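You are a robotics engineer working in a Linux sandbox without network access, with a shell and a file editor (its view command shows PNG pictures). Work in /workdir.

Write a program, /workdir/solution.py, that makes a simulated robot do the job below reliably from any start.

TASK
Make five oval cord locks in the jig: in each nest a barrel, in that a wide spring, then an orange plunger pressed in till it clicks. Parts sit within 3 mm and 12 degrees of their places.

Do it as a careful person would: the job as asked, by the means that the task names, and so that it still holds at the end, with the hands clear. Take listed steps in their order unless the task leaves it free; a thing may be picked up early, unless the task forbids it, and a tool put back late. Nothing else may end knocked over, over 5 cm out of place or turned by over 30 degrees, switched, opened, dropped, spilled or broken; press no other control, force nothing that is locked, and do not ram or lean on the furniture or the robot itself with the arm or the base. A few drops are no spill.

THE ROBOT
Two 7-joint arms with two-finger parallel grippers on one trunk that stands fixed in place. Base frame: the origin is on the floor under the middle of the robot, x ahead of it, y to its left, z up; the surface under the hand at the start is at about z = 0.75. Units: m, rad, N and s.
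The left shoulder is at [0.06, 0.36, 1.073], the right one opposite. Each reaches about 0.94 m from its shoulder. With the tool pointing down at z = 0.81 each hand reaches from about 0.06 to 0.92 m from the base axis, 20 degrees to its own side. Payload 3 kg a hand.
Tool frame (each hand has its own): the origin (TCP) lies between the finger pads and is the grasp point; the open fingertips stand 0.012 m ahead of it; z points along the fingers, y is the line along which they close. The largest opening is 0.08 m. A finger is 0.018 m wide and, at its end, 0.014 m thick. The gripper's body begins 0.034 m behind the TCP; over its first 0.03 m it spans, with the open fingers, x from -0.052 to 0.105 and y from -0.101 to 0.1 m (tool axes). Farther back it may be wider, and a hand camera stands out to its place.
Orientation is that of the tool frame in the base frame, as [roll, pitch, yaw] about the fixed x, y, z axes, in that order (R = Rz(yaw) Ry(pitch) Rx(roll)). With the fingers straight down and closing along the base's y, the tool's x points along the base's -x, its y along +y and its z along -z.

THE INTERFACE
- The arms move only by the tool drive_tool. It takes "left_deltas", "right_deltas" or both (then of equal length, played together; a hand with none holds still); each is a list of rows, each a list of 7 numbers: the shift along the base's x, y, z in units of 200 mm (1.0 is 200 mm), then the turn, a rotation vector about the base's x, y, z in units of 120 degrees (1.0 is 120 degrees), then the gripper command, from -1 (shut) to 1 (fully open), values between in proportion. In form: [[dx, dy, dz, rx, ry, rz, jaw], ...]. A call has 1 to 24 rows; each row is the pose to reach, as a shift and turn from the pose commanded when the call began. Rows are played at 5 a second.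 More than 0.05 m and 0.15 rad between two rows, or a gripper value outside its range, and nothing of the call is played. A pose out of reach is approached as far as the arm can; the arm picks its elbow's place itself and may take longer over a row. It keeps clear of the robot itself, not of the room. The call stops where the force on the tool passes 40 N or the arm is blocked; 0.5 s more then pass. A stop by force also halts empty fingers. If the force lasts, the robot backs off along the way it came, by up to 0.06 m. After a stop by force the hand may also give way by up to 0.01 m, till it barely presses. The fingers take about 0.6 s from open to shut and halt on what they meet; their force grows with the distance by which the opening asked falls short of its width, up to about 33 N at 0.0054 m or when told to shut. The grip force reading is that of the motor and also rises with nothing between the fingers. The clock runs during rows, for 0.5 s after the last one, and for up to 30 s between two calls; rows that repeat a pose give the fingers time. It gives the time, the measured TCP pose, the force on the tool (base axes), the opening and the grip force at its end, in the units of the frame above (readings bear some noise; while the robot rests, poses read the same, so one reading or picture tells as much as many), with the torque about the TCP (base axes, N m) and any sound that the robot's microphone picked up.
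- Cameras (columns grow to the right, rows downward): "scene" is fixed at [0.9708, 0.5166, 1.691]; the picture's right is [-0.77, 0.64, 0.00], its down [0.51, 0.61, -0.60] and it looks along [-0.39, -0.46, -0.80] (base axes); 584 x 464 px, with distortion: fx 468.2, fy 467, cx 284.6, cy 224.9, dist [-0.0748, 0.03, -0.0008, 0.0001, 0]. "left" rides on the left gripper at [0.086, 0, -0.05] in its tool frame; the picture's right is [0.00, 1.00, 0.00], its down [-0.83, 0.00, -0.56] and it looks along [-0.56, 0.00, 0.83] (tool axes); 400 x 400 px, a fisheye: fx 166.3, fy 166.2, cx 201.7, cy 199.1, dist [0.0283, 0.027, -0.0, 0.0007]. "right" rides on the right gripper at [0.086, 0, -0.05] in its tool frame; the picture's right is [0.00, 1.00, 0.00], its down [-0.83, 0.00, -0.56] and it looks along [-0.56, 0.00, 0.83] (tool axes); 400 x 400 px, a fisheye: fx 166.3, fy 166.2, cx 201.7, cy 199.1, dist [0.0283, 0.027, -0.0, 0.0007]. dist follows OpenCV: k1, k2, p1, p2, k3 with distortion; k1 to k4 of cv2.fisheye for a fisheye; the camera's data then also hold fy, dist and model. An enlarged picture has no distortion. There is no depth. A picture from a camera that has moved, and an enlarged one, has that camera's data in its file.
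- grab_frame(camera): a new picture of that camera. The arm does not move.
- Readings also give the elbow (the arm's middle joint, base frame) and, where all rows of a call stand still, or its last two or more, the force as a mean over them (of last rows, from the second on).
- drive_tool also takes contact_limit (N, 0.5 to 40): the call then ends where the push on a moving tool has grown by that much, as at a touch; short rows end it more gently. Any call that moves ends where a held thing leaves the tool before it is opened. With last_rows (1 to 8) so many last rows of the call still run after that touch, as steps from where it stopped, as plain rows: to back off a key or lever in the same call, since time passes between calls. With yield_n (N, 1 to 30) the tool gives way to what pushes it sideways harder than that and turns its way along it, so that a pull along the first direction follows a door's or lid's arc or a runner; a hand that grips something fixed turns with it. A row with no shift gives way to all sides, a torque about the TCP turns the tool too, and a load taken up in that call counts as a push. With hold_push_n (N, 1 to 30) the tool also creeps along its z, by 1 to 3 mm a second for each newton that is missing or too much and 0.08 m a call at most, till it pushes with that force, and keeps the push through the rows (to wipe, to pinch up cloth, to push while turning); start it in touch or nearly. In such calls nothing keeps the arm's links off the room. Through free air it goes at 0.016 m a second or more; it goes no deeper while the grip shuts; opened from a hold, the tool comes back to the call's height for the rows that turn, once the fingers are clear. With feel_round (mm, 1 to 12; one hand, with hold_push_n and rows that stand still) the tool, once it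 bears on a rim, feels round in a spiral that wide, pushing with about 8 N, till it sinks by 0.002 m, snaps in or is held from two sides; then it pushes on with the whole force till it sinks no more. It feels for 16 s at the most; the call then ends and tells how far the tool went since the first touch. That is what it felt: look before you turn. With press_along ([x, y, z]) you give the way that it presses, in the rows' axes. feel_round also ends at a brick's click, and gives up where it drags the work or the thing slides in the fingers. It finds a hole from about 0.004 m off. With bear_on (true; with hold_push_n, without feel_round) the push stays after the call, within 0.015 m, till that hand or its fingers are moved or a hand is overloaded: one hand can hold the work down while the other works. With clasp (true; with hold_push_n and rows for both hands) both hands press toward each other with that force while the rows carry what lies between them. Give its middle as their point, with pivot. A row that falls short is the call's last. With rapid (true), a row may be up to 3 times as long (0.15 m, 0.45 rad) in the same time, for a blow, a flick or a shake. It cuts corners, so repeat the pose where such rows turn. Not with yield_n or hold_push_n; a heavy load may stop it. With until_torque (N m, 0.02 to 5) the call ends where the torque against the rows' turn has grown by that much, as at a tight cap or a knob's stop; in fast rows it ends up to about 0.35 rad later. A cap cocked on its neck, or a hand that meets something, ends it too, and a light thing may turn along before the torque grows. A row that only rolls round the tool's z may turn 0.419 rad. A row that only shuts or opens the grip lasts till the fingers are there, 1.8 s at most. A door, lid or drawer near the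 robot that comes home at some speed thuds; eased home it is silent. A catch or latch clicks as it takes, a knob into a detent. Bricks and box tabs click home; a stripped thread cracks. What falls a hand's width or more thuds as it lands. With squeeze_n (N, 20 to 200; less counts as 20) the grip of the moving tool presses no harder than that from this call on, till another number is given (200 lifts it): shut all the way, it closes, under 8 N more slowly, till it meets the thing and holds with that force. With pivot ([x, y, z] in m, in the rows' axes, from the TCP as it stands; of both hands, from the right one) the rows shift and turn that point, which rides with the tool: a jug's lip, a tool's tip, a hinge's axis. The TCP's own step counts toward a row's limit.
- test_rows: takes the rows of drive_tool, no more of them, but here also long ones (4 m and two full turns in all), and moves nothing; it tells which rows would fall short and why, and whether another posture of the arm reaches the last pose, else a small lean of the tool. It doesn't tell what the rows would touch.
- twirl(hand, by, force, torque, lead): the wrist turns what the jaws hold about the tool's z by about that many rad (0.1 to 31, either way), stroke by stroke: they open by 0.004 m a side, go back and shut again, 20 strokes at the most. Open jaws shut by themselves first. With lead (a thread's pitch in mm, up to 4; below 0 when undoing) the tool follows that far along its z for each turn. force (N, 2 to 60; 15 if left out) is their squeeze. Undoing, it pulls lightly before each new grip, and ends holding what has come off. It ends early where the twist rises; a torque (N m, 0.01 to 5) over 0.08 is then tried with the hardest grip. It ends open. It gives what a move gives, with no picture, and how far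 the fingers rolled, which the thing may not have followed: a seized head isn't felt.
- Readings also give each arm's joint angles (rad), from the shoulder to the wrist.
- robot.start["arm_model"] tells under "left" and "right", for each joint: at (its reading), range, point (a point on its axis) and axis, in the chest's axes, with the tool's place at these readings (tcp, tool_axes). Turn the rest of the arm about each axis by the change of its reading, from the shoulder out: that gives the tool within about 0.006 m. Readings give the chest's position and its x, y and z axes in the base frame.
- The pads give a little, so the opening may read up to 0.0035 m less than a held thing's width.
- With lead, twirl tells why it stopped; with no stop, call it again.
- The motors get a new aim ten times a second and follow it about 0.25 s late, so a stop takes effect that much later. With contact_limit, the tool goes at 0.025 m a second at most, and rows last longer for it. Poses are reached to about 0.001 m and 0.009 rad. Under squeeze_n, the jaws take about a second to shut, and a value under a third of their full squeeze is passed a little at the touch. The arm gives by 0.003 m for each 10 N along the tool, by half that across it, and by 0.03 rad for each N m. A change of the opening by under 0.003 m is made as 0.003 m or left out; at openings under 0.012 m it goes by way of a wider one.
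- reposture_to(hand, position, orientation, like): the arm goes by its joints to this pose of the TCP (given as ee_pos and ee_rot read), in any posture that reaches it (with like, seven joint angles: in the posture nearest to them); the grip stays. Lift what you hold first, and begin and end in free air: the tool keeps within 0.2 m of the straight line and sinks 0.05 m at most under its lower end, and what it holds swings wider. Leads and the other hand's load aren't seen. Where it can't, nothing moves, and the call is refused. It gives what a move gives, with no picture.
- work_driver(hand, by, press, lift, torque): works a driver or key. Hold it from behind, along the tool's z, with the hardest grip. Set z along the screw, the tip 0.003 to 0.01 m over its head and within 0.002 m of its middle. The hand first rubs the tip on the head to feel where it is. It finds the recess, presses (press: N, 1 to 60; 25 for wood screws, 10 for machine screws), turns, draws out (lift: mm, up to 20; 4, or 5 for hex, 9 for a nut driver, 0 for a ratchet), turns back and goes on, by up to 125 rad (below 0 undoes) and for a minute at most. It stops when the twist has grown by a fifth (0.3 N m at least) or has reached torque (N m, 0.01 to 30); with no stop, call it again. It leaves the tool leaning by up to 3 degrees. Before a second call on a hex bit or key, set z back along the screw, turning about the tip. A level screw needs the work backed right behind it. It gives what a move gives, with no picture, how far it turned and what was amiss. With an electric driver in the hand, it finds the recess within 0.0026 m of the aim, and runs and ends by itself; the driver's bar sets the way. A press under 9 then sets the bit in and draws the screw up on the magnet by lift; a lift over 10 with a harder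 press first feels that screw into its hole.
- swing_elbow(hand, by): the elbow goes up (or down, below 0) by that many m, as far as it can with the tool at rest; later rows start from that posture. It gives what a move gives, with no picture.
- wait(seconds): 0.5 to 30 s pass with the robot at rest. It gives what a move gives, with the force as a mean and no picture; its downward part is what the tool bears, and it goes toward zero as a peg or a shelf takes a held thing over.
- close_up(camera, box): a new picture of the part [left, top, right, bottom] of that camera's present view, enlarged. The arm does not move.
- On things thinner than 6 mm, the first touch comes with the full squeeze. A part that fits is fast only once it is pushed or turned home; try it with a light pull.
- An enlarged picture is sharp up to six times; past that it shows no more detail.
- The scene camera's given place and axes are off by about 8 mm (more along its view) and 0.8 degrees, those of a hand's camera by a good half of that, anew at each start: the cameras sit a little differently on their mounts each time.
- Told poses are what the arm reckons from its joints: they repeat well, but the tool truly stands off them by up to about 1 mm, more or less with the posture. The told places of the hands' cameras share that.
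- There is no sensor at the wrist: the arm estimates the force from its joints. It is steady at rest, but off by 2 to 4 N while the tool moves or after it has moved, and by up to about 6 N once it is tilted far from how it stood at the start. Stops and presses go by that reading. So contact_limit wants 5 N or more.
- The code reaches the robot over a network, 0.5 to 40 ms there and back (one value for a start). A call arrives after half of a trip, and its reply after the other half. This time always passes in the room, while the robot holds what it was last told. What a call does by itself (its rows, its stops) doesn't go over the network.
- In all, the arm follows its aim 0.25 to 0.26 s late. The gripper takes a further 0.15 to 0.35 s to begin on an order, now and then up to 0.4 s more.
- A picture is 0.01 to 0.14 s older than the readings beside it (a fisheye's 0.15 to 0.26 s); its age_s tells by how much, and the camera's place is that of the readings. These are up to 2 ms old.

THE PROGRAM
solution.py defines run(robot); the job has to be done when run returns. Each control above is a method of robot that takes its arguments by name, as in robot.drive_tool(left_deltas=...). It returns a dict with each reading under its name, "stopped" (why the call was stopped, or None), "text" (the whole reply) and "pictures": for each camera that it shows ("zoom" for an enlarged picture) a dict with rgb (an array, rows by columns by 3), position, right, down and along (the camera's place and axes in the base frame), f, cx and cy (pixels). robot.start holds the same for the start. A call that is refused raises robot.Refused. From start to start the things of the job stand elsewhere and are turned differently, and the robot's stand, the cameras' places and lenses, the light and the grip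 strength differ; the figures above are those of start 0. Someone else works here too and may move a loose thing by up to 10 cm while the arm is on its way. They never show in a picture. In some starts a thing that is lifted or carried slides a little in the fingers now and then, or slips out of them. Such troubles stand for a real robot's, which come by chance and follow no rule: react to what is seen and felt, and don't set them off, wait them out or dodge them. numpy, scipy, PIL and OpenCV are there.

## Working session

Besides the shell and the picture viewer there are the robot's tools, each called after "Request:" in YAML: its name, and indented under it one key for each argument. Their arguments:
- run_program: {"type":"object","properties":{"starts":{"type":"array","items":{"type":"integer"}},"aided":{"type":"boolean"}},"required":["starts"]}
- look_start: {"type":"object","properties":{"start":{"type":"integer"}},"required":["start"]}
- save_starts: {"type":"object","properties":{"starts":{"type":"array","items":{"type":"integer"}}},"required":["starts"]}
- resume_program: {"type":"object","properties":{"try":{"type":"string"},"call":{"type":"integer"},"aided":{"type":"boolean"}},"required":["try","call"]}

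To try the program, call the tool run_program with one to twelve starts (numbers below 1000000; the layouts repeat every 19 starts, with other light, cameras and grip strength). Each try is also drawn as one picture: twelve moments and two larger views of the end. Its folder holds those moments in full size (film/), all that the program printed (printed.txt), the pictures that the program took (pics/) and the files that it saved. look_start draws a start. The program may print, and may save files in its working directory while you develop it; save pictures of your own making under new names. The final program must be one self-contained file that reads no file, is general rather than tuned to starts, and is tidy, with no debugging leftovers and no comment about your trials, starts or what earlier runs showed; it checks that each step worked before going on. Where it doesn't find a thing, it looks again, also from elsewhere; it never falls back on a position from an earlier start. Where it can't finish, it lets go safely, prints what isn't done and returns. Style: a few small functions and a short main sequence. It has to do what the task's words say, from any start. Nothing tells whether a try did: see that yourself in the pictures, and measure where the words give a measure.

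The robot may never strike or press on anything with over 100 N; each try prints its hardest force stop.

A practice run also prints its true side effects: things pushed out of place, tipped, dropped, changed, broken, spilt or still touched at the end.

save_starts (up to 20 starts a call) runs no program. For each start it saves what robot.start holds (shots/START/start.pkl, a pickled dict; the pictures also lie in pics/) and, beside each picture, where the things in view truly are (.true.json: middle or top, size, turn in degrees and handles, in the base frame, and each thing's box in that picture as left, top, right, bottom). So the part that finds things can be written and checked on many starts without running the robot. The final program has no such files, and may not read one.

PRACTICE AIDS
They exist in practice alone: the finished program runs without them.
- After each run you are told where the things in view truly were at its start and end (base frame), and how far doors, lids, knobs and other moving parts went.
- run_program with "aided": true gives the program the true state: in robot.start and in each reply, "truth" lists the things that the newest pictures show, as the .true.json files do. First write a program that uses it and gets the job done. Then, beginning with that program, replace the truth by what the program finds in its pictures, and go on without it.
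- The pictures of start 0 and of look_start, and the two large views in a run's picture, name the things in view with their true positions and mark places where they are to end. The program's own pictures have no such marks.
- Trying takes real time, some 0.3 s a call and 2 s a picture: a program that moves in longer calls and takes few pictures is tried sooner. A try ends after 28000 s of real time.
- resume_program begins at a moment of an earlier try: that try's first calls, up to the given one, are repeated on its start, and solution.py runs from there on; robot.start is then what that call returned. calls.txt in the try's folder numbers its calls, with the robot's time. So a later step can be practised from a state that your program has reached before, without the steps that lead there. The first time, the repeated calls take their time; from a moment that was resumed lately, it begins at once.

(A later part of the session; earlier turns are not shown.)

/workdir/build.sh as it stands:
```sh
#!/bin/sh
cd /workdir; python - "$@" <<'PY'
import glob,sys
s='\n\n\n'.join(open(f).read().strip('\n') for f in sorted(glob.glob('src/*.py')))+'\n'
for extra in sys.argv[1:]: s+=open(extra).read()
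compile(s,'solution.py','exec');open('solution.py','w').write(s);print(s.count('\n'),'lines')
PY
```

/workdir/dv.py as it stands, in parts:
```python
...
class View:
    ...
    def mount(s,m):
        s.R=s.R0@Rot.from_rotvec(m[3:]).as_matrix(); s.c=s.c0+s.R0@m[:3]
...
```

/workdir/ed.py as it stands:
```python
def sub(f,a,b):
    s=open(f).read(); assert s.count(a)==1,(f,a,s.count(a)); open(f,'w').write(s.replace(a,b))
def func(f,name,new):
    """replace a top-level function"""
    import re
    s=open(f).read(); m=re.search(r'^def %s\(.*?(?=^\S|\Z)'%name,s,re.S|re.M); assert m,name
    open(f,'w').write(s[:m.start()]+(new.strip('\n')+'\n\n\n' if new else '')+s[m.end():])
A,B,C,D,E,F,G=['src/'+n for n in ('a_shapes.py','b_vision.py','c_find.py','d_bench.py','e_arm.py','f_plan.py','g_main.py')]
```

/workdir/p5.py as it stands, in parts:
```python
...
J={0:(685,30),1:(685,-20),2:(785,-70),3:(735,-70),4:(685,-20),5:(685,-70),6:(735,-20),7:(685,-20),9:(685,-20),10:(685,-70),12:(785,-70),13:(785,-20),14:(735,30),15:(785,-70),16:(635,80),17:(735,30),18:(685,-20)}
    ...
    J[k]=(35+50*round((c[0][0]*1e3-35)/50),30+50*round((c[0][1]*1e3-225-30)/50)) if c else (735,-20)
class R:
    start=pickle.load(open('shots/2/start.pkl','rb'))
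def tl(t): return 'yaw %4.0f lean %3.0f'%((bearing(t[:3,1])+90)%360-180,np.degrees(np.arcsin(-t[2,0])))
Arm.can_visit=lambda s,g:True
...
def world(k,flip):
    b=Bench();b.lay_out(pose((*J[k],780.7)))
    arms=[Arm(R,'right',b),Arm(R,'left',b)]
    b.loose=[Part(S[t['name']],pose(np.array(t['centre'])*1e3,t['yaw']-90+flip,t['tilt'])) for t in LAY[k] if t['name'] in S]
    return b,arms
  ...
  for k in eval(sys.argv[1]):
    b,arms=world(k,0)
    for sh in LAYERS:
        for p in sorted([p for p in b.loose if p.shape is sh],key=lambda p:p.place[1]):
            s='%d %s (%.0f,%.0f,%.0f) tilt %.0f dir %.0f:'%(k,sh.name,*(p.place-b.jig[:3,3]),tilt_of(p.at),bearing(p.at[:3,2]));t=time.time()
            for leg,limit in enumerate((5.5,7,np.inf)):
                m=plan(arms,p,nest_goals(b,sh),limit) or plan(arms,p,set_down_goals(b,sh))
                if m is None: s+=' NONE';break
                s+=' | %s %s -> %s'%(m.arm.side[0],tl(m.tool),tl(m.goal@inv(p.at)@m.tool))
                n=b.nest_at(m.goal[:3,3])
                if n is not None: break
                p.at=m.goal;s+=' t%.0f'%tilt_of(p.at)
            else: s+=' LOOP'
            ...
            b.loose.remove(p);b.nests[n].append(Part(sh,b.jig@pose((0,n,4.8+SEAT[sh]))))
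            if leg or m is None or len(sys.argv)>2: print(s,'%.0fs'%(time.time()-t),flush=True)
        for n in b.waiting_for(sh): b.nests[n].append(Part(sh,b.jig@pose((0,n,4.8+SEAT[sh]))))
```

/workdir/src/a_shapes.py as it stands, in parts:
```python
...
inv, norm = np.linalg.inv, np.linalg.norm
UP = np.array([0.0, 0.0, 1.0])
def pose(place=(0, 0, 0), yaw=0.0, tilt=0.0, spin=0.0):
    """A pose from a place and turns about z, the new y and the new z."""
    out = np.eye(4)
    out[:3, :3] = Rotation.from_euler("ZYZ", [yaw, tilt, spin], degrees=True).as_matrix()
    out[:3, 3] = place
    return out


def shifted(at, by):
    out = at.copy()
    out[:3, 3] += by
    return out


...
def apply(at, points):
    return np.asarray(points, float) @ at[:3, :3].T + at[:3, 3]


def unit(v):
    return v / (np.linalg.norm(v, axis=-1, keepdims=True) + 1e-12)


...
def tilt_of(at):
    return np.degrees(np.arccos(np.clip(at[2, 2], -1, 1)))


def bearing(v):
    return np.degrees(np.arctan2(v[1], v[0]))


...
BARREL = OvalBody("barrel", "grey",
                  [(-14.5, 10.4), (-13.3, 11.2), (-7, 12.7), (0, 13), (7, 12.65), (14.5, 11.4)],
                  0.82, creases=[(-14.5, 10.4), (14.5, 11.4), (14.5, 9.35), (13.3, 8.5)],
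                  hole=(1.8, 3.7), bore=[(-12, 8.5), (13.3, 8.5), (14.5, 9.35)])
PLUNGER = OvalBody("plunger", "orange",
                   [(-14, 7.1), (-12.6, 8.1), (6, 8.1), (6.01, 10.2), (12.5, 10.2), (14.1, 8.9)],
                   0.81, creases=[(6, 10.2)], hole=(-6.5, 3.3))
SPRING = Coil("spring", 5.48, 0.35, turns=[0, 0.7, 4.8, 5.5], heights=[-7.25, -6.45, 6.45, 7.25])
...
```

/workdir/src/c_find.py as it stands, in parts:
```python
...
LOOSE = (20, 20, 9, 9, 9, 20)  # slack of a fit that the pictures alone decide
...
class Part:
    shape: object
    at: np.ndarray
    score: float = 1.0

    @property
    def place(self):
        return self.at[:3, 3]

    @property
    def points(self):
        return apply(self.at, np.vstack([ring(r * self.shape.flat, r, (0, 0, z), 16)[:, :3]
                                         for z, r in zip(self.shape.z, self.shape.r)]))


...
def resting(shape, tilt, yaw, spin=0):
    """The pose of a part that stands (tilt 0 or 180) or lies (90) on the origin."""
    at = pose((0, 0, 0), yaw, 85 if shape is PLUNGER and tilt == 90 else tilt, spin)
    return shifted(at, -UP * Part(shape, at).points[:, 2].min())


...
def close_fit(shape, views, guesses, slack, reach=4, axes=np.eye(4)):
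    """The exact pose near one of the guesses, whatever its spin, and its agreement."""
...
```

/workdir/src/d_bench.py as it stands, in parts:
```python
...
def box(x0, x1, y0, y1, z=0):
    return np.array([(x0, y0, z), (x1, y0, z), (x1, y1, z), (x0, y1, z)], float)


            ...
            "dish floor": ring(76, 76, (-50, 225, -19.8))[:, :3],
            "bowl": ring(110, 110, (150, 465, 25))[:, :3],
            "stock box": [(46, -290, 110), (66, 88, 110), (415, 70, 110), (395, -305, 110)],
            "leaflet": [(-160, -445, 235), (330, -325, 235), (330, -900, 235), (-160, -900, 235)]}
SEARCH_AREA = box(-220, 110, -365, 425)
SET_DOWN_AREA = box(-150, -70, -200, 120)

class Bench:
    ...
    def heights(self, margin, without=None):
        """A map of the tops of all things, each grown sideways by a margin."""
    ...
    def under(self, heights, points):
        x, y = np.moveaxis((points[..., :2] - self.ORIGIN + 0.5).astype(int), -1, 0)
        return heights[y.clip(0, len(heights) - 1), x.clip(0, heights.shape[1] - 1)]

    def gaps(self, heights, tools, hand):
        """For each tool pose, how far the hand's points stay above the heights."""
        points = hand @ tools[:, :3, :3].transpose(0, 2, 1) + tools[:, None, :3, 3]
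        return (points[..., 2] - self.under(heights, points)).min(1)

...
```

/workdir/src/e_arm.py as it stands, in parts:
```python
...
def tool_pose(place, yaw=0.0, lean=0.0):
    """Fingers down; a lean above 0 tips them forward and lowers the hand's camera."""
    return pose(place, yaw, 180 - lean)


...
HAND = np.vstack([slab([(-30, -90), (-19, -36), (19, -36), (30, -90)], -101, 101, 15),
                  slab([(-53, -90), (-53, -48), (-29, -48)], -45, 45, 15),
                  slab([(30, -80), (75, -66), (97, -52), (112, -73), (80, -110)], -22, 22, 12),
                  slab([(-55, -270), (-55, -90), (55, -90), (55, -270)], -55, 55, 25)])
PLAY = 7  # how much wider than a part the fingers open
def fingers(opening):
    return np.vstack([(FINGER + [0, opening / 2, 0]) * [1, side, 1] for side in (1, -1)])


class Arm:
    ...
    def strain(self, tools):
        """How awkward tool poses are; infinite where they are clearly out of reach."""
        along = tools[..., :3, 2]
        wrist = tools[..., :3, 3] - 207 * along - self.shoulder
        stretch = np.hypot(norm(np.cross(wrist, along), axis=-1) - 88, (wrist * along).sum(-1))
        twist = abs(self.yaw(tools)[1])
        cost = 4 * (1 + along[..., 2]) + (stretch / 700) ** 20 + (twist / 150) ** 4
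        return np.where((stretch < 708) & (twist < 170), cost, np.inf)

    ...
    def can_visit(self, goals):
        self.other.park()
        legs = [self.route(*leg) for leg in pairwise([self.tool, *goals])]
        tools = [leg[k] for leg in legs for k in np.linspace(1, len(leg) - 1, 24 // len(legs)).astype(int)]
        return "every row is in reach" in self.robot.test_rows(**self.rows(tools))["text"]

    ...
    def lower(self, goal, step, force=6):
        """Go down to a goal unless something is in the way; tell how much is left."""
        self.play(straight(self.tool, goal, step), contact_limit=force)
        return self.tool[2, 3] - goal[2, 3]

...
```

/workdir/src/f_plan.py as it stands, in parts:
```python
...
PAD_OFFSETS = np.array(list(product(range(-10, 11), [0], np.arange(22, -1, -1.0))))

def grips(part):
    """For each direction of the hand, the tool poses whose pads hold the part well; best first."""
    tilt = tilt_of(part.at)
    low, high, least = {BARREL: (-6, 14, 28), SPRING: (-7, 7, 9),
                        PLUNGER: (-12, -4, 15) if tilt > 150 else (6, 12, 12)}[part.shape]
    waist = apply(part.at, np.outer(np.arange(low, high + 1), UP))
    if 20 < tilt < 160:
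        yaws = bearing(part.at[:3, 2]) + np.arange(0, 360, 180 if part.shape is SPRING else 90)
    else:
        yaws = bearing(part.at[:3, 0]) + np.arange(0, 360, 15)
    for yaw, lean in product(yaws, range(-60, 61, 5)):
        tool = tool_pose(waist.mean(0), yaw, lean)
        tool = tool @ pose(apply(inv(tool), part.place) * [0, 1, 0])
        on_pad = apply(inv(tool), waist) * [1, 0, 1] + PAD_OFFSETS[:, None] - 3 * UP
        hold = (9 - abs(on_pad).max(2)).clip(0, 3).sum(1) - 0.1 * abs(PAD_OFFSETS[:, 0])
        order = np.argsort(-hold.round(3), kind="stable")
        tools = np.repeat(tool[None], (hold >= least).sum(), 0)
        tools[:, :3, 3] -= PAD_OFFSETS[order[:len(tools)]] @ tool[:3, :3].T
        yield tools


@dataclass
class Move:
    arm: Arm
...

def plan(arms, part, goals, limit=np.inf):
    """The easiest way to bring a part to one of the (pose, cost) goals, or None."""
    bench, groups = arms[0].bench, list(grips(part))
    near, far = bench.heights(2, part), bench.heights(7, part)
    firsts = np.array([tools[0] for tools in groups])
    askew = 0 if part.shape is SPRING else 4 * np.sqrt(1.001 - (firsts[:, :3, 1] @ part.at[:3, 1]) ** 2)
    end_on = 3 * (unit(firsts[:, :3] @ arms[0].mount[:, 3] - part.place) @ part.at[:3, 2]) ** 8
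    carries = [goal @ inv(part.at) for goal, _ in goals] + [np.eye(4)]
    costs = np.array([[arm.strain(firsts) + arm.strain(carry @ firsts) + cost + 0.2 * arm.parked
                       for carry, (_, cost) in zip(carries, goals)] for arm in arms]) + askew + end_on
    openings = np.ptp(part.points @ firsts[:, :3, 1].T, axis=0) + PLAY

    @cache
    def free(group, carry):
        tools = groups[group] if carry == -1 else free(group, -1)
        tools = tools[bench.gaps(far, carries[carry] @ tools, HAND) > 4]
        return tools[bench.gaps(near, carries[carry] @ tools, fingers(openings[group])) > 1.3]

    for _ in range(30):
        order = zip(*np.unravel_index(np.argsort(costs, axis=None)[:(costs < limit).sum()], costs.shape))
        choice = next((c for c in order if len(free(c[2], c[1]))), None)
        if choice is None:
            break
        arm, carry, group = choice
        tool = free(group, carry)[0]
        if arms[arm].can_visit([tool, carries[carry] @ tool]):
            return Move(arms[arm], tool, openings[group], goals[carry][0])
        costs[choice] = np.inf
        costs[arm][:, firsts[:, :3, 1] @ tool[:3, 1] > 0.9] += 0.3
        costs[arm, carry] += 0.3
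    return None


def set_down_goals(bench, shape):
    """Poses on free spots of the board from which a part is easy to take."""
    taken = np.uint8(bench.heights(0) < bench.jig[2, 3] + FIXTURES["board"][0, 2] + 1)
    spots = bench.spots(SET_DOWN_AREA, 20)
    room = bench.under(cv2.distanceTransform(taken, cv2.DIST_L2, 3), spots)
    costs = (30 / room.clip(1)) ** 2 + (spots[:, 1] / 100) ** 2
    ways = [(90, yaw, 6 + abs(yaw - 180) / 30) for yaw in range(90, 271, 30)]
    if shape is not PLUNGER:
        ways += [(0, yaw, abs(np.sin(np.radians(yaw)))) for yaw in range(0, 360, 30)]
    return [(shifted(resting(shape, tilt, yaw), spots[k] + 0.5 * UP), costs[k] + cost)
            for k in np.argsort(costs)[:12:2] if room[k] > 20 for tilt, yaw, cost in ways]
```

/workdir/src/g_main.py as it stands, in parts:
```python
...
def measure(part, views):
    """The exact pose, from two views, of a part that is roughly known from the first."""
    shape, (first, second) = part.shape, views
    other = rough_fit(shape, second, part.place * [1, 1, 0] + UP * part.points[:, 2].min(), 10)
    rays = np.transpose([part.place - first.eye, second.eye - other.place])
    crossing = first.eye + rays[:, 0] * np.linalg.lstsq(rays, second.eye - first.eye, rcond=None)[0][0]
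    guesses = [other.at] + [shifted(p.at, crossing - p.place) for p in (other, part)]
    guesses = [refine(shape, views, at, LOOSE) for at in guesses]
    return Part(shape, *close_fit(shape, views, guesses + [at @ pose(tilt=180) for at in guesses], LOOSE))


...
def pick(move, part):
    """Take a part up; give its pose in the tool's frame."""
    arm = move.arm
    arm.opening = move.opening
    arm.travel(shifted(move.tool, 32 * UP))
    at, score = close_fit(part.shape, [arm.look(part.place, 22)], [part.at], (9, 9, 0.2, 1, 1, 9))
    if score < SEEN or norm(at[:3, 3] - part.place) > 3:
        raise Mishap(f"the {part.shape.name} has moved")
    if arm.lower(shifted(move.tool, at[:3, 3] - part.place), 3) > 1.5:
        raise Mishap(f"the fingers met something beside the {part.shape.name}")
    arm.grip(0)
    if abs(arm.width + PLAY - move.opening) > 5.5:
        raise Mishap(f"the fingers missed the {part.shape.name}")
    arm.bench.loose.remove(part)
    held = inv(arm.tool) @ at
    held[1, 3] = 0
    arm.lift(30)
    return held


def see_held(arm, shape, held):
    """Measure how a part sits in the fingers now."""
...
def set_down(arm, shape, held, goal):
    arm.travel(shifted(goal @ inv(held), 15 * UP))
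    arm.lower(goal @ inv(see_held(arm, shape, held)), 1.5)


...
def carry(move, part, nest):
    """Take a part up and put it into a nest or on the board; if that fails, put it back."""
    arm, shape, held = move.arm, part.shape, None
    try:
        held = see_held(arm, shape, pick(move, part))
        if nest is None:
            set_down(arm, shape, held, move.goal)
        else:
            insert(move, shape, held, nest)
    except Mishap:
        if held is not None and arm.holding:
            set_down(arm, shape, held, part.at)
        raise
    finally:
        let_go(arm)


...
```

View /workdir/pics/a.png

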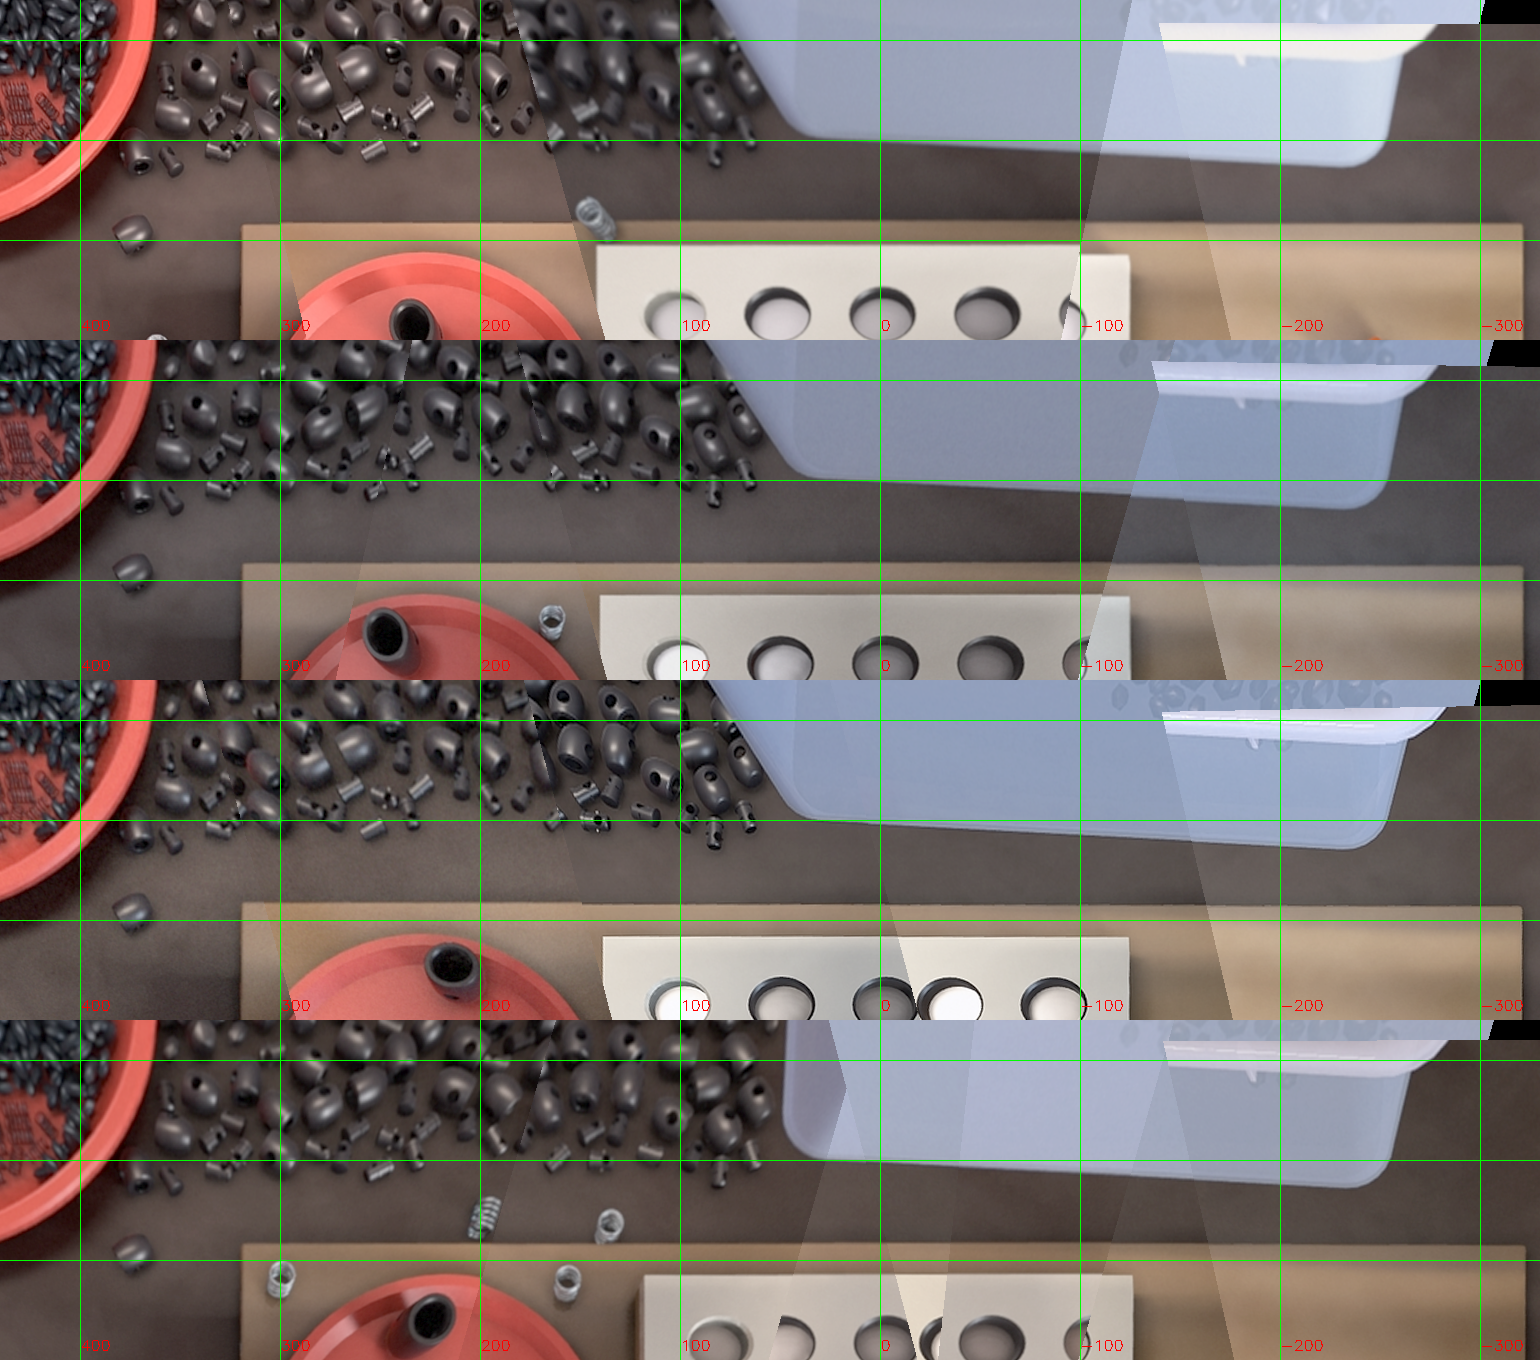

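```bash
cd /workdir && python - <<'EOF'
from ed import *
sub(D,'''            "bowl": ring''','''            "heap": box(94, 400, 60, 400, -22),
            "bowl": ring''')
sub(D,'''[(46, -290, 110), (66, 88, 110), (415, 70, 110), (395, -305, 110)]''','''[(x, y, 110) for x, y in [(75, -288), (53, -264), (70, 63), (95, 86),
                                                   (420, 69), (400, -305)]]''')
func(F,'grips','''
def grips(part):
    """For each direction of the hand, a cost and the tool poses whose pads hold the part, best first."""
    shape, tilt, points = part.shape, tilt_of(part.at), part.points
    lying = 20 < tilt < 160
    low, high, least = {BARREL: (-6, 15, 28), SPRING: (-7, 8, 9),
                        PLUNGER: (-12, -3, 15) if tilt > 160 else (6, 13, 12)}[shape]
    firm = apply(part.at, np.outer(np.arange(low, high), UP)), least, 3, 0
    makeshift = apply(part.at, np.outer(np.arange(shape.z[0], shape.z[-1]), UP)) + 4 * lying * UP, 15, 8, 4
    yaws = bearing(part.at[:3, 2 if lying else 0]) + np.arange(0, 360, 15)
    for (waist, least, enough, cost), yaw, lean in product((firm, makeshift), yaws, range(-60, 61, 5)):
        tool = tool_pose(waist.mean(0), yaw, lean)
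        across = apply(inv(tool), points)[:, 1]
        tool[:3, 3] += tool[:3, 1] * (across.min() + across.max()) / 2
        x, _, z = (apply(inv(tool), waist) + PAD_OFFSETS[:, None] - 3 * UP).T
        hold = (9 - np.maximum(abs(x), abs(z))).clip(0, enough).sum(0) - 0.1 * abs(PAD_OFFSETS[:, 0])
        order = np.argsort(-hold.round(3), kind="stable")
        tools = np.repeat(tool[None], (hold >= least).sum(), 0)
        tools[:, :3, 3] -= PAD_OFFSETS[order[:len(tools)]] @ tool[:3, :3].T
        askew = 0 if shape is SPRING else np.sqrt(1.001 - (tool[:3, 1] @ part.at[:3, 1]) ** 2)
        endwise = abs(tool[:3, 1] @ part.at[:3, 2])
        yield cost + 4 * askew + 6 * endwise * np.sqrt(1.001 - endwise ** 2), tools
''')
func(F,'plan','''
def plan(arms, part, goals, limit=np.inf):
    """The easiest way to bring a part to one of the (pose, cost) goals, or None."""
    bench, (grip_costs, groups) = arms[0].bench, zip(*grips(part))
    near, far = bench.heights(2, part), bench.heights(6, part)
    firsts = np.array([tools[0] for tools in groups])
    openings = np.ptp(part.points @ firsts[:, :3, 1].T, axis=0) + PLAY
    seen_end_on = (unit(firsts[:, :3] @ arms[0].mount[:, 3] - part.place) @ part.at[:3, 2]) ** 8
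    skewed = np.where(abs(firsts[:, :3, 1] @ part.at[:3, 2]) > 0.2, np.inf, 0)
    carries = [goal @ inv(part.at) for goal, _ in goals] + [np.eye(4)]
    costs = np.array([[arm.strain(carry @ firsts) + cost + (4 * seen_end_on + skewed if abs(goal[2, 2]) > 0.9 else 0)
                       for carry, (goal, cost) in zip(carries, goals)] for arm in arms])
    costs += np.array([[arm.strain(firsts) + grip_costs + 0.2 * arm.parked] for arm in arms])

    @cache
    def free(group, carry):
        tools = groups[group] if carry == -1 else free(group, -1)
        tools = tools[bench.gaps(far, carries[carry] @ tools, HAND) > 4]
        return tools[bench.gaps(near, carries[carry] @ tools, fingers(openings[group])) > 1.3]

    for _ in range(30):
        order = zip(*np.unravel_index(np.argsort(costs, axis=None)[:(costs < limit).sum()], costs.shape))
        choice = next((c for c in order if len(free(c[2], -1)) and len(free(c[2], c[1]))), None)
        if choice is None:
            break
        arm, carry, group = choice
        tool = free(group, carry)[0]
        if arms[arm].can_visit([tool, carries[carry] @ tool]):
            return Move(arms[arm], tool, openings[group], goals[carry][0])
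        costs[choice] = np.inf
        costs[arm][:, firsts[:, :3, 1] @ tool[:3, 1] > 0.9] += 0.3
        costs[arm, carry] += 0.3
    return None
''')
sub(F,'''    ways = [(90, yaw, 6 + abs(yaw - 180) / 30) for yaw in range(90, 271, 30)]
    if shape is not PLUNGER:
        ways += [(0, yaw, abs(np.sin(np.radians(yaw)))) for yaw in range(0, 360, 30)]
''','''    ways = [(90, yaw, 4.5 + abs(yaw - 180) / 30) for yaw in range(90, 271, 30)]
    if shape is PLUNGER:
        ways += [(110, yaw, cost + 2) for _, yaw, cost in ways]
    else:
        ways += [(tilt, yaw, abs(np.sin(np.radians(yaw))))
                 for tilt in ((0, 180) if shape is SPRING else [0]) for yaw in range(0, 360, 30)]
''')
sub(E,'''        cost = 4 * (1 + along[..., 2]) + (stretch''','''        tip = 1 + along[..., 2]
        cost = 4 * tip + (tip / 0.53) ** 6 + (stretch''')
sub(G,'''    if abs(arm.width + PLAY - move.opening) > 5.5:''','''    if not arm.holding or arm.width > move.opening - 3:''')
sub(G,'held = see_held(arm, shape, pick(move, part))','held = pick(move, part)')
sub(G,'''    arm.lower(goal @ inv(see_held(arm, shape, held)), 1.5)
''','''    if abs(goal[2, 2]) > 0.9:
        held = see_held(arm, shape, held)
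    arm.lower(goal @ inv(held), 1.5)
''')
sub('p5.py',"class R:","J[8]=(635,-120);J[11]=(735,-120)\nclass R:")
sub('p5.py',"world(k,0)","world(k,int(sys.argv[2]))")
sub('p5.py',"if leg or m is None or len(sys.argv)>2:","if leg>1 or m is None or odd or len(sys.argv)>3:")
sub('p5.py',";t=time.time()",";t=time.time();odd=False")
sub('p5.py',"                n=b.nest_at","                e=abs(m.tool[:3,1]@p.at[:3,2]);h=(inv(m.tool)@p.at)[:3,3]\n                if .1<e<.98 or abs(tilt_of(p.at)-135)<30 or tilt_of(p.at)>170: odd=True;s+=' skew %.0f held %s'%(np.degrees(np.arcsin(e)),h.round())\n                n=b.nest_at")
sub('p5.py',"np.arcsin(-t[2,0])","np.arcsin(-t[2,0].clip(-1,1))")
EOF
time (timeout 550 python p5.py "range(19)" 0 > /tmp/a.txt 2>&1 & timeout 550 python p5.py "range(19)" 180 > /tmp/b.txt 2>&1; wait); cat /tmp/a.txt; echo; cat /tmp/b.txt
```

```text
0 plunger (-32,-267,-15) tilt 85 dir 106: | r yaw  121 lean -25 -> yaw -165 lean -25 skew 15 held [ 9.  1. 14.] t85 | r yaw  180 lean -40 -> yaw    0 lean  45 1s
0 plunger (7,-223,-15) tilt 85 dir -33: | r yaw  -18 lean  25 -> yaw -165 lean  25 skew 15 held [7. 1. 7.] t85 | r yaw  180 lean -40 -> yaw    0 lean  45 1s
1 spring (-199,40,-25) tilt 90 dir -7: | r yaw  173 lean   0 -> yaw    0 lean   0 t90 | r yaw  180 lean -55 -> yaw    0 lean  35 t0 | r yaw   75 lean   5 -> yaw   15 lean   5 2s
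1 plunger (-31,-179,-15) tilt 85 dir 117: | r yaw  -48 lean  10 -> yaw   15 lean  10 skew 15 held [-2. -1. 11.] t85 | r yaw  180 lean -40 -> yaw    0 lean  45 1s
2 plunger (-16,-244,-15) tilt 85 dir 127: | r yaw  -38 lean  10 -> yaw   15 lean  10 skew 15 held [-8. -1. 10.] t85 | r yaw  180 lean -40 -> yaw    0 lean  45 1s
3 spring (-196,43,-25) tilt 90 dir 169: | l yaw  -11 lean   0 -> yaw    0 lean   0 t90 | l yaw    0 lean   0 -> yaw    0 lean   0 t90 | r yaw    0 lean  20 -> yaw  150 lean -70 3s
3 plunger (-182,-169,-18) tilt 114 dir -153: | r yaw   12 lean  15 -> yaw  -13 lean -13 skew 14 held [-15.   1.   8.] t85 | r yaw  180 lean -40 -> yaw    0 lean  45 1s
4 spring (62,137,-24) tilt 0 dir -0: NONE 5s
4 spring (69,201,-25) tilt 90 dir 163: | l yaw  -17 lean   5 -> yaw   -0 lean   5 t90 | r yaw  180 lean -55 -> yaw    0 lean  35 t0 | l yaw   15 lean   5 -> yaw  -15 lean   5 2s
5 spring (-194,159,-25) tilt 90 dir 165: | l yaw  -15 lean   0 -> yaw    0 lean   0 t90 | r yaw  180 lean -55 -> yaw    0 lean  35 t0 | r yaw   75 lean   5 -> yaw   15 lean   5 3s
6 plunger (-99,-104,-15) tilt 85 dir -70: | r yaw  125 lean   0 -> yaw   15 lean   0 skew 15 held [-10.  -1.   9.] t85 | r yaw  180 lean -40 -> yaw    0 lean  45 1s
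7 plunger (-183,-304,-19) tilt 114 dir 165: | r yaw  -15 lean  15 -> yaw    0 lean -14 skew 0 held [-13.  -0.   8.] t85 | r yaw  180 lean -45 -> yaw    0 lean  40 1s
7 plunger (-73,-45,-15) tilt 85 dir -109: | l yaw   56 lean  30 -> yaw  -15 lean  30 skew 15 held [-7.  1. 15.] t85 | r yaw  180 lean -40 -> yaw    0 lean  45 1s
8 plunger (-86,-102,-15) tilt 85 dir -66: | r yaw  129 lean -40 -> yaw   15 lean -40 skew 15 held [-8. -1.  5.] t85 | r yaw  180 lean -45 -> yaw    0 lean  40 1s
8 plunger (-80,-58,-15) tilt 85 dir -61: | r yaw  134 lean -40 -> yaw   15 lean -40 skew 15 held [-11.  -1.   3.] t85 | r yaw  180 lean -45 -> yaw    0 lean  40 1s
9 spring (-184,162,-25) tilt 90 dir -174: | l yaw    6 lean   0 -> yaw    0 lean   0 t90 | r yaw  180 lean -55 -> yaw    0 lean  35 t0 | r yaw   75 lean   5 -> yaw   15 lean   5 2s
10 spring (82,272,-25) tilt 90 dir 3: | l yaw -177 lean -10 -> yaw   -0 lean -10 t90 | l yaw    0 lean   0 -> yaw    0 lean   0 t90 | r yaw    0 lean  20 -> yaw  150 lean -70 3s
12 plunger (-22,-223,-15) tilt 85 dir -54: | r yaw  -39 lean  15 -> yaw -165 lean  15 skew 15 held [8. 1. 7.] t85 | r yaw  180 lean -40 -> yaw    0 lean  45 1s
13 barrel (85,151,-21) tilt 92 dir 3: | l yaw  168 lean -20 -> yaw  -15 lean -22 skew 15 held [ 5.  0. 11.] t90 | r yaw  180 lean -45 -> yaw    0 lean  45 1s
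15 plunger (-189,-85,-17) tilt 180 dir -164: | l yaw   16 lean  40 -> yaw    0 lean -30 skew 0 held [ 5.  0. 12.] t110 | r yaw  180 lean -55 -> yaw    0 lean  55 skew 0 held [ 4.  0. 12.] 1s
16 spring (-187,233,-25) tilt 90 dir 178: | l yaw   -2 lean   0 -> yaw    0 lean   0 t90 | r yaw  180 lean -55 -> yaw    0 lean  35 t0 | l yaw   15 lean   0 -> yaw   15 lean   0 2s
16 plunger (20,-270,-15) tilt 85 dir 132: | r yaw   27 lean  20 -> yaw   75 lean  20 skew 74 held [-4. -0. 11.] t85 | r yaw  180 lean -45 -> yaw    0 lean  40 1s
16 plunger (-42,-171,-15) tilt 85 dir -97: | r yaw   68 lean  20 -> yaw  -15 lean  20 skew 15 held [-13.   1.  14.] t85 | r yaw  180 lean -40 -> yaw    0 lean  45 1s

0 plunger (-32,-267,-15) tilt 85 dir -74: | r yaw  136 lean -10 -> yaw   30 lean -10 skew 30 held [-4. -1.  7.] t85 | r yaw  180 lean -40 -> yaw    0 lean  45 1s
1 spring (-199,40,-25) tilt 90 dir 173: | l yaw   -7 lean   0 -> yaw    0 lean   0 t90 | r yaw  180 lean -55 -> yaw    0 lean  35 t0 | r yaw   75 lean   5 -> yaw   15 lean   5 2s
1 plunger (-31,-179,-15) tilt 85 dir -63: | r yaw  132 lean -20 -> yaw   15 lean -20 skew 15 held [-11.  -1.   5.] t85 | r yaw  180 lean -40 -> yaw    0 lean  45 1s
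2 plunger (-16,-244,-15) tilt 85 dir -53: | r yaw  -38 lean  20 -> yaw -165 lean  20 skew 15 held [4. 1. 8.] t85 | r yaw  180 lean -40 -> yaw    0 lean  45 1sbash:  3191 Killed                     timeout 550 python p5.py "range(19)" 180 > /tmp/b.txt 2>&1

real	4m36.255s
user	3m14.333s
sys	1m4.379s
```

```bash
cd /workdir && python - <<'EOF'
from ed import *
func(F,'grips','''
def waists(part):
    """Lines of points for the pads to cover: how deep a point counts, the least total, and a cost."""
    shape, tilt = part.shape, tilt_of(part.at)
    low, high, good = {BARREL: (-6, 15, 40), SPRING: (-7, 8, 14),
                       PLUNGER: (-12, -3, 24) if tilt > 160 else (6, 13, 19.5)}[shape]
    firm, whole = (apply(part.at, np.outer(np.arange(*ends), UP)) for ends in ((low, high), shape.z[[0, -1]]))
    return [(firm, 3, good, 0), (firm, 3, 0.65 * good, 1),
            (whole + 0.3 * shape.r.max() * part.lying * UP, 8, 6, 4)]


def grips(part):
    """For each direction of the hand, a cost and the tool poses whose pads hold the part, best first."""
    yaws, points = bearing(part.at[:3, 2 if part.lying else 0]) + np.arange(0, 360, 15), part.points
    for (waist, depth, least, cost), yaw, lean in product(waists(part), yaws, range(-60, 61, 5)):
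        tool = tool_pose(waist.mean(0), yaw, lean)
        across = apply(inv(tool), points)[:, 1]
        tool[:3, 3] += tool[:3, 1] * (across.min() + across.max()) / 2
        x, _, z = (apply(inv(tool), waist) + PAD_OFFSETS[:, None] - 3 * UP).T
        hold = (9 - np.maximum(abs(x), abs(z))).clip(0, depth).sum(0) - 0.1 * abs(PAD_OFFSETS[:, 0])
        order = np.argsort(-hold.round(3), kind="stable")
        tools = np.repeat(tool[None], (hold >= least).sum(), 0)
        tools[:, :3, 3] -= PAD_OFFSETS[order[:len(tools)]] @ tool[:3, :3].T
        _, widthwise, endwise = abs(tool[:3, 1] @ part.at[:3, :3])
        askew = np.sqrt(1.001 - widthwise ** 2) if part.shape is not SPRING else endwise
        yield cost + 4 * askew + 6 * endwise * np.sqrt(1.001 - endwise ** 2), tools
''')
sub(C,'''    @property
    def points(self):''','''    @property
    def lying(self):
        return 20 < tilt_of(self.at) < 160

    @property
    def points(self):''')
sub(F,'''    @cache
    def free(group, carry):
        tools = groups[group] if carry == -1 else free(group, -1)
        tools = tools[bench.gaps(far, carries[carry] @ tools, HAND) > 4]
        return tools[bench.gaps(near, carries[carry] @ tools, fingers(openings[group])) > 1.3]
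''','''    def clear(tools, carry, group):
        tools = tools[bench.gaps(far, carry @ tools, HAND) > 4]
        return tools[bench.gaps(near, carry @ tools, fingers(openings[group])) > 1.3]

    at_part = cache(lambda group: clear(groups[group], np.eye(4), group))
    at_both = cache(lambda carry, group: clear(at_part(group), carries[carry], group)[:1].copy())''')
sub(F,"if len(free(c[2], -1)) and len(free(c[2], c[1]))","if len(at_part(c[2])) and len(at_both(*c[1:]))")
sub(F,"free(group, carry)[0]","at_both(carry, group)[0]")
sub(F," for goal, _ in goals] + [np.eye(4)]"," for goal, _ in goals]")
func(F,'set_down_goals','''
def set_down_goals(bench, shape):
    """Poses on free spots of the board from which a part is easy to take, with their costs."""
    heights, spots = bench.heights(6), bench.spots(SET_DOWN_AREA, 20)
    bare = np.uint8(heights < spots[:, 2].min() + 1)
    room = bench.under(cv2.distanceTransform(bare, cv2.DIST_L2, 3), spots)
    spots = spots[room > 16]
    costs = (25 / room[room > 16]) ** 2 + (spots[:, 1] / 150) ** 2
    goals = []
    for yaw in range(90, 271, 30):
        next_grips = np.array([tool_pose(spot + 24 * UP, yaw, -52) for spot in spots])
        lying = costs + 4.5 + abs(yaw - 180) / 30 + 3 * (bench.gaps(heights, next_grips, HAND) < 6)
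        goals += [(k, tilt, yaw, lying[k] + (tilt - 90) / 10) for k in np.argsort(lying)[:12:2]
                  for tilt in ((90, 110) if shape is PLUNGER else [90])]
    for tilt, yaw in product({BARREL: [0], SPRING: [0, 180], PLUNGER: []}[shape], range(0, 360, 30)):
        goals += [(k, tilt, yaw, costs[k] + abs(np.sin(np.radians(yaw)))) for k in np.argsort(costs)[:24:3]]
    return [(shifted(resting(shape, tilt, yaw), spots[k] + 0.5 * UP), cost) for k, tilt, yaw, cost in goals]
''')
sub(D,'box(-150, -70, -200, 120)','box(-150, -70, -240, 120)')
sub('p5.py',"if leg>1 or m is None or odd or","if leg>1 or m is None or odd and (abs(tilt_of(p0)-135)<30 or tilt_of(p0)>170 or 'skew 15' not in s) or time.time()-t>6 or")
sub('p5.py',";odd=False",";odd=False;p0=p.at")
EOF
free -m | head -2; time (timeout 550 /usr/bin/env python p5.py "range(19)" 0 > /tmp/a.txt 2>&1 & timeout 550 python p5.py "range(19)" 180 > /tmp/b.txt 2>&1; wait); cat /tmp/a.txt; echo; cat /tmp/b.txt
```

```text
               total        used        free      shared  buff/cache   available
Mem:            3984         349        3657          13         197        3635
1 spring (-199,40,-25) tilt 90 dir -7: | r yaw  173 lean   0 -> yaw    0 lean   0 t90 | r yaw  180 lean -55 -> yaw    0 lean  35 t0 | r yaw   75 lean   5 -> yaw   15 lean   5 3s
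3 spring (-196,43,-25) tilt 90 dir 169: | l yaw  -11 lean   0 -> yaw    0 lean   0 t90 | r yaw    0 lean   0 -> yaw    0 lean   0 t90 | r yaw    0 lean  20 -> yaw  150 lean -70 4s
3 plunger (-182,-169,-18) tilt 114 dir -153: | r yaw   12 lean  25 -> yaw  -13 lean  -3 skew 14 held [-9.  1.  9.] t85 | r yaw  180 lean -40 -> yaw    0 lean  45 1s
4 spring (69,201,-25) tilt 90 dir 163: | l yaw  -17 lean   5 -> yaw   -0 lean   5 t90 | r yaw  180 lean -55 -> yaw    0 lean  35 t0 | l yaw  -15 lean   5 -> yaw  -15 lean   5 3s
5 spring (-194,159,-25) tilt 90 dir 165: | l yaw  -15 lean   0 -> yaw    0 lean   0 t90 | r yaw  180 lean -55 -> yaw    0 lean  35 t0 | r yaw   75 lean   5 -> yaw   15 lean   5 4s
7 plunger (-183,-304,-19) tilt 114 dir 165: | r yaw  -15 lean  10 -> yaw    0 lean -19 skew 0 held [-13.   0.   6.] t85 | r yaw  180 lean -45 -> yaw    0 lean  40 1s
7 plunger (-73,-45,-15) tilt 85 dir -109: | l yaw   41 lean   0 -> yaw  -30 lean   0 skew 30 held [-10.   1.   9.] t85 | r yaw  180 lean -40 -> yaw    0 lean  45 2s
8 plunger (-86,-102,-15) tilt 85 dir -66: | r yaw  144 lean  -5 -> yaw   30 lean  -5 skew 30 held [-7. -1.  9.] t85 | r yaw  180 lean -45 -> yaw    0 lean  40 2s
8 plunger (-80,-58,-15) tilt 85 dir -61: | r yaw  149 lean   0 -> yaw   30 lean   0 skew 30 held [-6. -1.  9.] t85 | r yaw  180 lean -45 -> yaw    0 lean  40 2s
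9 spring (-184,162,-25) tilt 90 dir -174: | l yaw    6 lean   0 -> yaw    0 lean   0 t90 | r yaw  180 lean -55 -> yaw    0 lean  35 t0 | r yaw   75 lean   5 -> yaw   15 lean   5 4s
10 spring (82,272,-25) tilt 90 dir 3: | l yaw -177 lean -15 -> yaw   -0 lean -15 t90 | r yaw  180 lean -55 -> yaw    0 lean  35 t0 | r yaw   75 lean   5 -> yaw   15 lean   5 3s
15 plunger (-189,-85,-17) tilt 180 dir -164: | l yaw   16 lean  40 -> yaw    0 lean -30 skew 0 held [ 5.  0. 12.] t110 | r yaw  180 lean -55 -> yaw    0 lean  55 skew 0 held [ 4.  0. 12.] 1s
16 spring (-187,233,-25) tilt 90 dir 178: | l yaw   -2 lean   0 -> yaw    0 lean   0 t90 | r yaw  180 lean -55 -> yaw    0 lean  35 t0 | l yaw   15 lean   0 -> yaw   15 lean   0 3s
16 plunger (20,-270,-15) tilt 85 dir 132: | r yaw   27 lean  20 -> yaw   75 lean  20 skew 74 held [-4. -0. 11.] t85 | r yaw  180 lean -45 -> yaw    0 lean  40 2s

0 plunger (-32,-267,-15) tilt 85 dir -74: | r yaw  136 lean -10 -> yaw   30 lean -10 skew 30 held [-4. -1.  7.] t85 | r yaw  180 lean -40 -> yaw    0 lean  45 2s
1 spring (-199,40,-25) tilt 90 dir 173: | l yaw   -7 lean   0 -> yaw    0 lean   0 t90 | r yaw  180 lean -55 -> yaw    0 lean  35 t0 | r yaw   75 lean   5 -> yaw   15 lean   5 3s
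3 spring (-196,43,-25) tilt 90 dir -11: | r yaw  169 lean   0 -> yaw    0 lean   0 t90 | r yaw    0 lean   0 -> yaw    0 lean   0 t90 | r yaw    0 lean  20 -> yaw  150 lean -70 4s
3 plunger (-182,-169,-18) tilt 114 dir 27: | r yaw   27 lean -15 -> yaw  180 lean  14 skew 0 held [-7. -0. 10.] t85 | r yaw  180 lean -40 -> yaw    0 lean  45 2s
4 spring (69,201,-25) tilt 90 dir -17: | l yaw  163 lean  -5 -> yaw    0 lean  -5 t90 | r yaw  180 lean -55 -> yaw    0 lean  35 t0 | l yaw  -15 lean   5 -> yaw  -15 lean   5 3s
5 spring (-194,159,-25) tilt 90 dir -15: | r yaw  165 lean   0 -> yaw   -0 lean   0 t90 | r yaw  180 lean -55 -> yaw    0 lean  35 t0 | r yaw   75 lean   5 -> yaw   15 lean   5 4s
7 plunger (-183,-304,-19) tilt 114 dir -15: | r yaw  -15 lean -15 -> yaw  180 lean  14 skew 0 held [-10.   0.  10.] t85 | r yaw  180 lean -45 -> yaw    0 lean  40 2s
9 spring (-184,162,-25) tilt 90 dir 6: | r yaw -174 lean   0 -> yaw    0 lean   0 t90 | r yaw  180 lean -55 -> yaw    0 lean  35 t0 | r yaw   75 lean   5 -> yaw   15 lean   5 4s
10 spring (82,272,-25) tilt 90 dir -177: | l yaw    3 lean  15 -> yaw    0 lean  15 t90 | r yaw  180 lean -55 -> yaw    0 lean  35 t0 | r yaw   75 lean   5 -> yaw   15 lean   5 3s
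15 plunger (-189,-85,-17) tilt 180 dir 16: | r yaw   16 lean -50 -> yaw  180 lean  20 skew 0 held [-6.  0. 11.] t110 | r yaw  180 lean -55 -> yaw    0 lean  55 skew 0 held [ 4. -0. 12.] 1s
16 spring (-187,233,-25) tilt 90 dir -2: | l yaw  178 lean   0 -> yaw    0 lean   0 t90 | r yaw  180 lean -55 -> yaw    0 lean  35 t0 | l yaw   15 lean   0 -> yaw   15 lean   0 3s
16 plunger (20,-270,-15) tilt 85 dir -48: | l yaw   27 lean  25 -> yaw -105 lean  25 skew 74 held [ 2.  0. 10.] t85 | r yaw  180 lean -45 -> yaw    0 lean  40 3s
real	3m57.627s
user	7m38.978s
sys	0m5.137s
```

```bash
cd /workdir && python - <<'EOF'
from ed import *
sub(C,'''    @property
    def points(self):''','''    @property
    def spin(self):
        """How far a lying part is rolled off its broad side."""
        return (90 - bearing(self.at[2, :3])) % 180 - 90 if self.lying and self.shape is not SPRING else 0

    @property
    def points(self):''')
sub(F,'def set_down_goals(bench, shape):','def set_down_goals(bench, part):')
sub(F,'''    heights, spots = bench.heights(6), bench''','''    shape, heights, spots = part.shape, bench.heights(6, part), bench''')
sub(F,'''        goals += [(k, tilt, yaw, lying[k] + (tilt - 90) / 10) for k in np.argsort(lying)[:12:2]
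                  for tilt in ((90, 110) if shape is PLUNGER else [90])]
    for tilt, yaw in product({BARREL: [0], SPRING: [0, 180], PLUNGER: []}[shape], range(0, 360, 30)):
        goals += [(k, tilt, yaw, costs[k] + abs(np.sin(np.radians(yaw)))) for k in np.argsort(costs)[:24:3]]
    return [(shifted(resting(shape, tilt, yaw), spots[k] + 0.5 * UP), cost) for k, tilt, yaw, cost in goals]
''','''        ways = [(90, yaw, part.spin)] if part.lying else [(110, yaw, 0), (110, yaw, 180)]
        goals += [(k, way, lying[k]) for k in np.argsort(lying)[:12:2] for way in ways]
    for tilt, yaw in product({BARREL: [0, 8], SPRING: [0, 10, 170], PLUNGER: []}[shape], range(0, 360, 30)):
        standing = costs + abs(np.sin(np.radians(yaw))) + 4 * np.sin(np.radians(tilt))
        goals += [(k, (tilt, yaw), standing[k]) for k in np.argsort(standing)[:18:3]]
    return [(shifted(resting(shape, *way), spots[k] + 0.5 * UP), cost) for k, way, cost in goals]
''')
sub(G,'set_down_goals(bench, shape)','set_down_goals(bench, part)')
sub('p5.py','set_down_goals(b,sh)','set_down_goals(b,p)')
sub('p5.py',"p.at=m.goal;s+=' t%.0f'%tilt_of(p.at)","s+=' t%.0f'%tilt_of(m.goal);p.at=shifted(resting(sh,90*(60<tilt_of(m.goal)<120),bearing(m.goal[:3,2]) if 60<tilt_of(m.goal)<120 else bearing(m.goal[:3,1])-90),m.goal[:3,3]*[1,1,0]+758.7*UP)")
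sub(G,'''    return Part(shape, *close_fit(shape, views, guesses + [at @ pose(tilt=180) for at in guesses], LOOSE))
''','''    part = Part(shape, *close_fit(shape, views, guesses + [at @ pose(tilt=180) for at in guesses], LOOSE))
    if shape is SPRING and tilt_of(part.at) > 90:  # of the poses that look alike, take the plainest
        part.at = part.at @ pose(tilt=180)
    if shape is SPRING or part.lying:
        part.at = pose(part.place, bearing(part.at[:3, 2]), tilt_of(part.at), part.spin)
    return part
''')
EOF
python - <<'EOF'
from sv import *
for s in (0,20,-40,170,200): print(s,Part(PLUNGER,pose((0,0,0),33,85,s)).spin)
EOF
python p5.py "[3,15]" 0; ./build.sh devtail.py
```

```text
0 0.0
20 20.0
-40 -40.0
170 -10.0
200 20.0
3 plunger (-182,-169,-18) tilt 114 dir -153: | r yaw   12 lean  25 -> yaw  -13 lean  -3 skew 14 held [-9.  1.  9.] t85 | r yaw  180 lean -35 -> yaw    0 lean  50 1s
15 plunger (-189,-85,-17) tilt 180 dir -164: | l yaw   16 lean  40 -> yaw    0 lean -30 skew 0 held [ 5.  0. 12.] t110 | r yaw  180 lean -35 -> yaw    0 lean  50 1s
1192 lines
```

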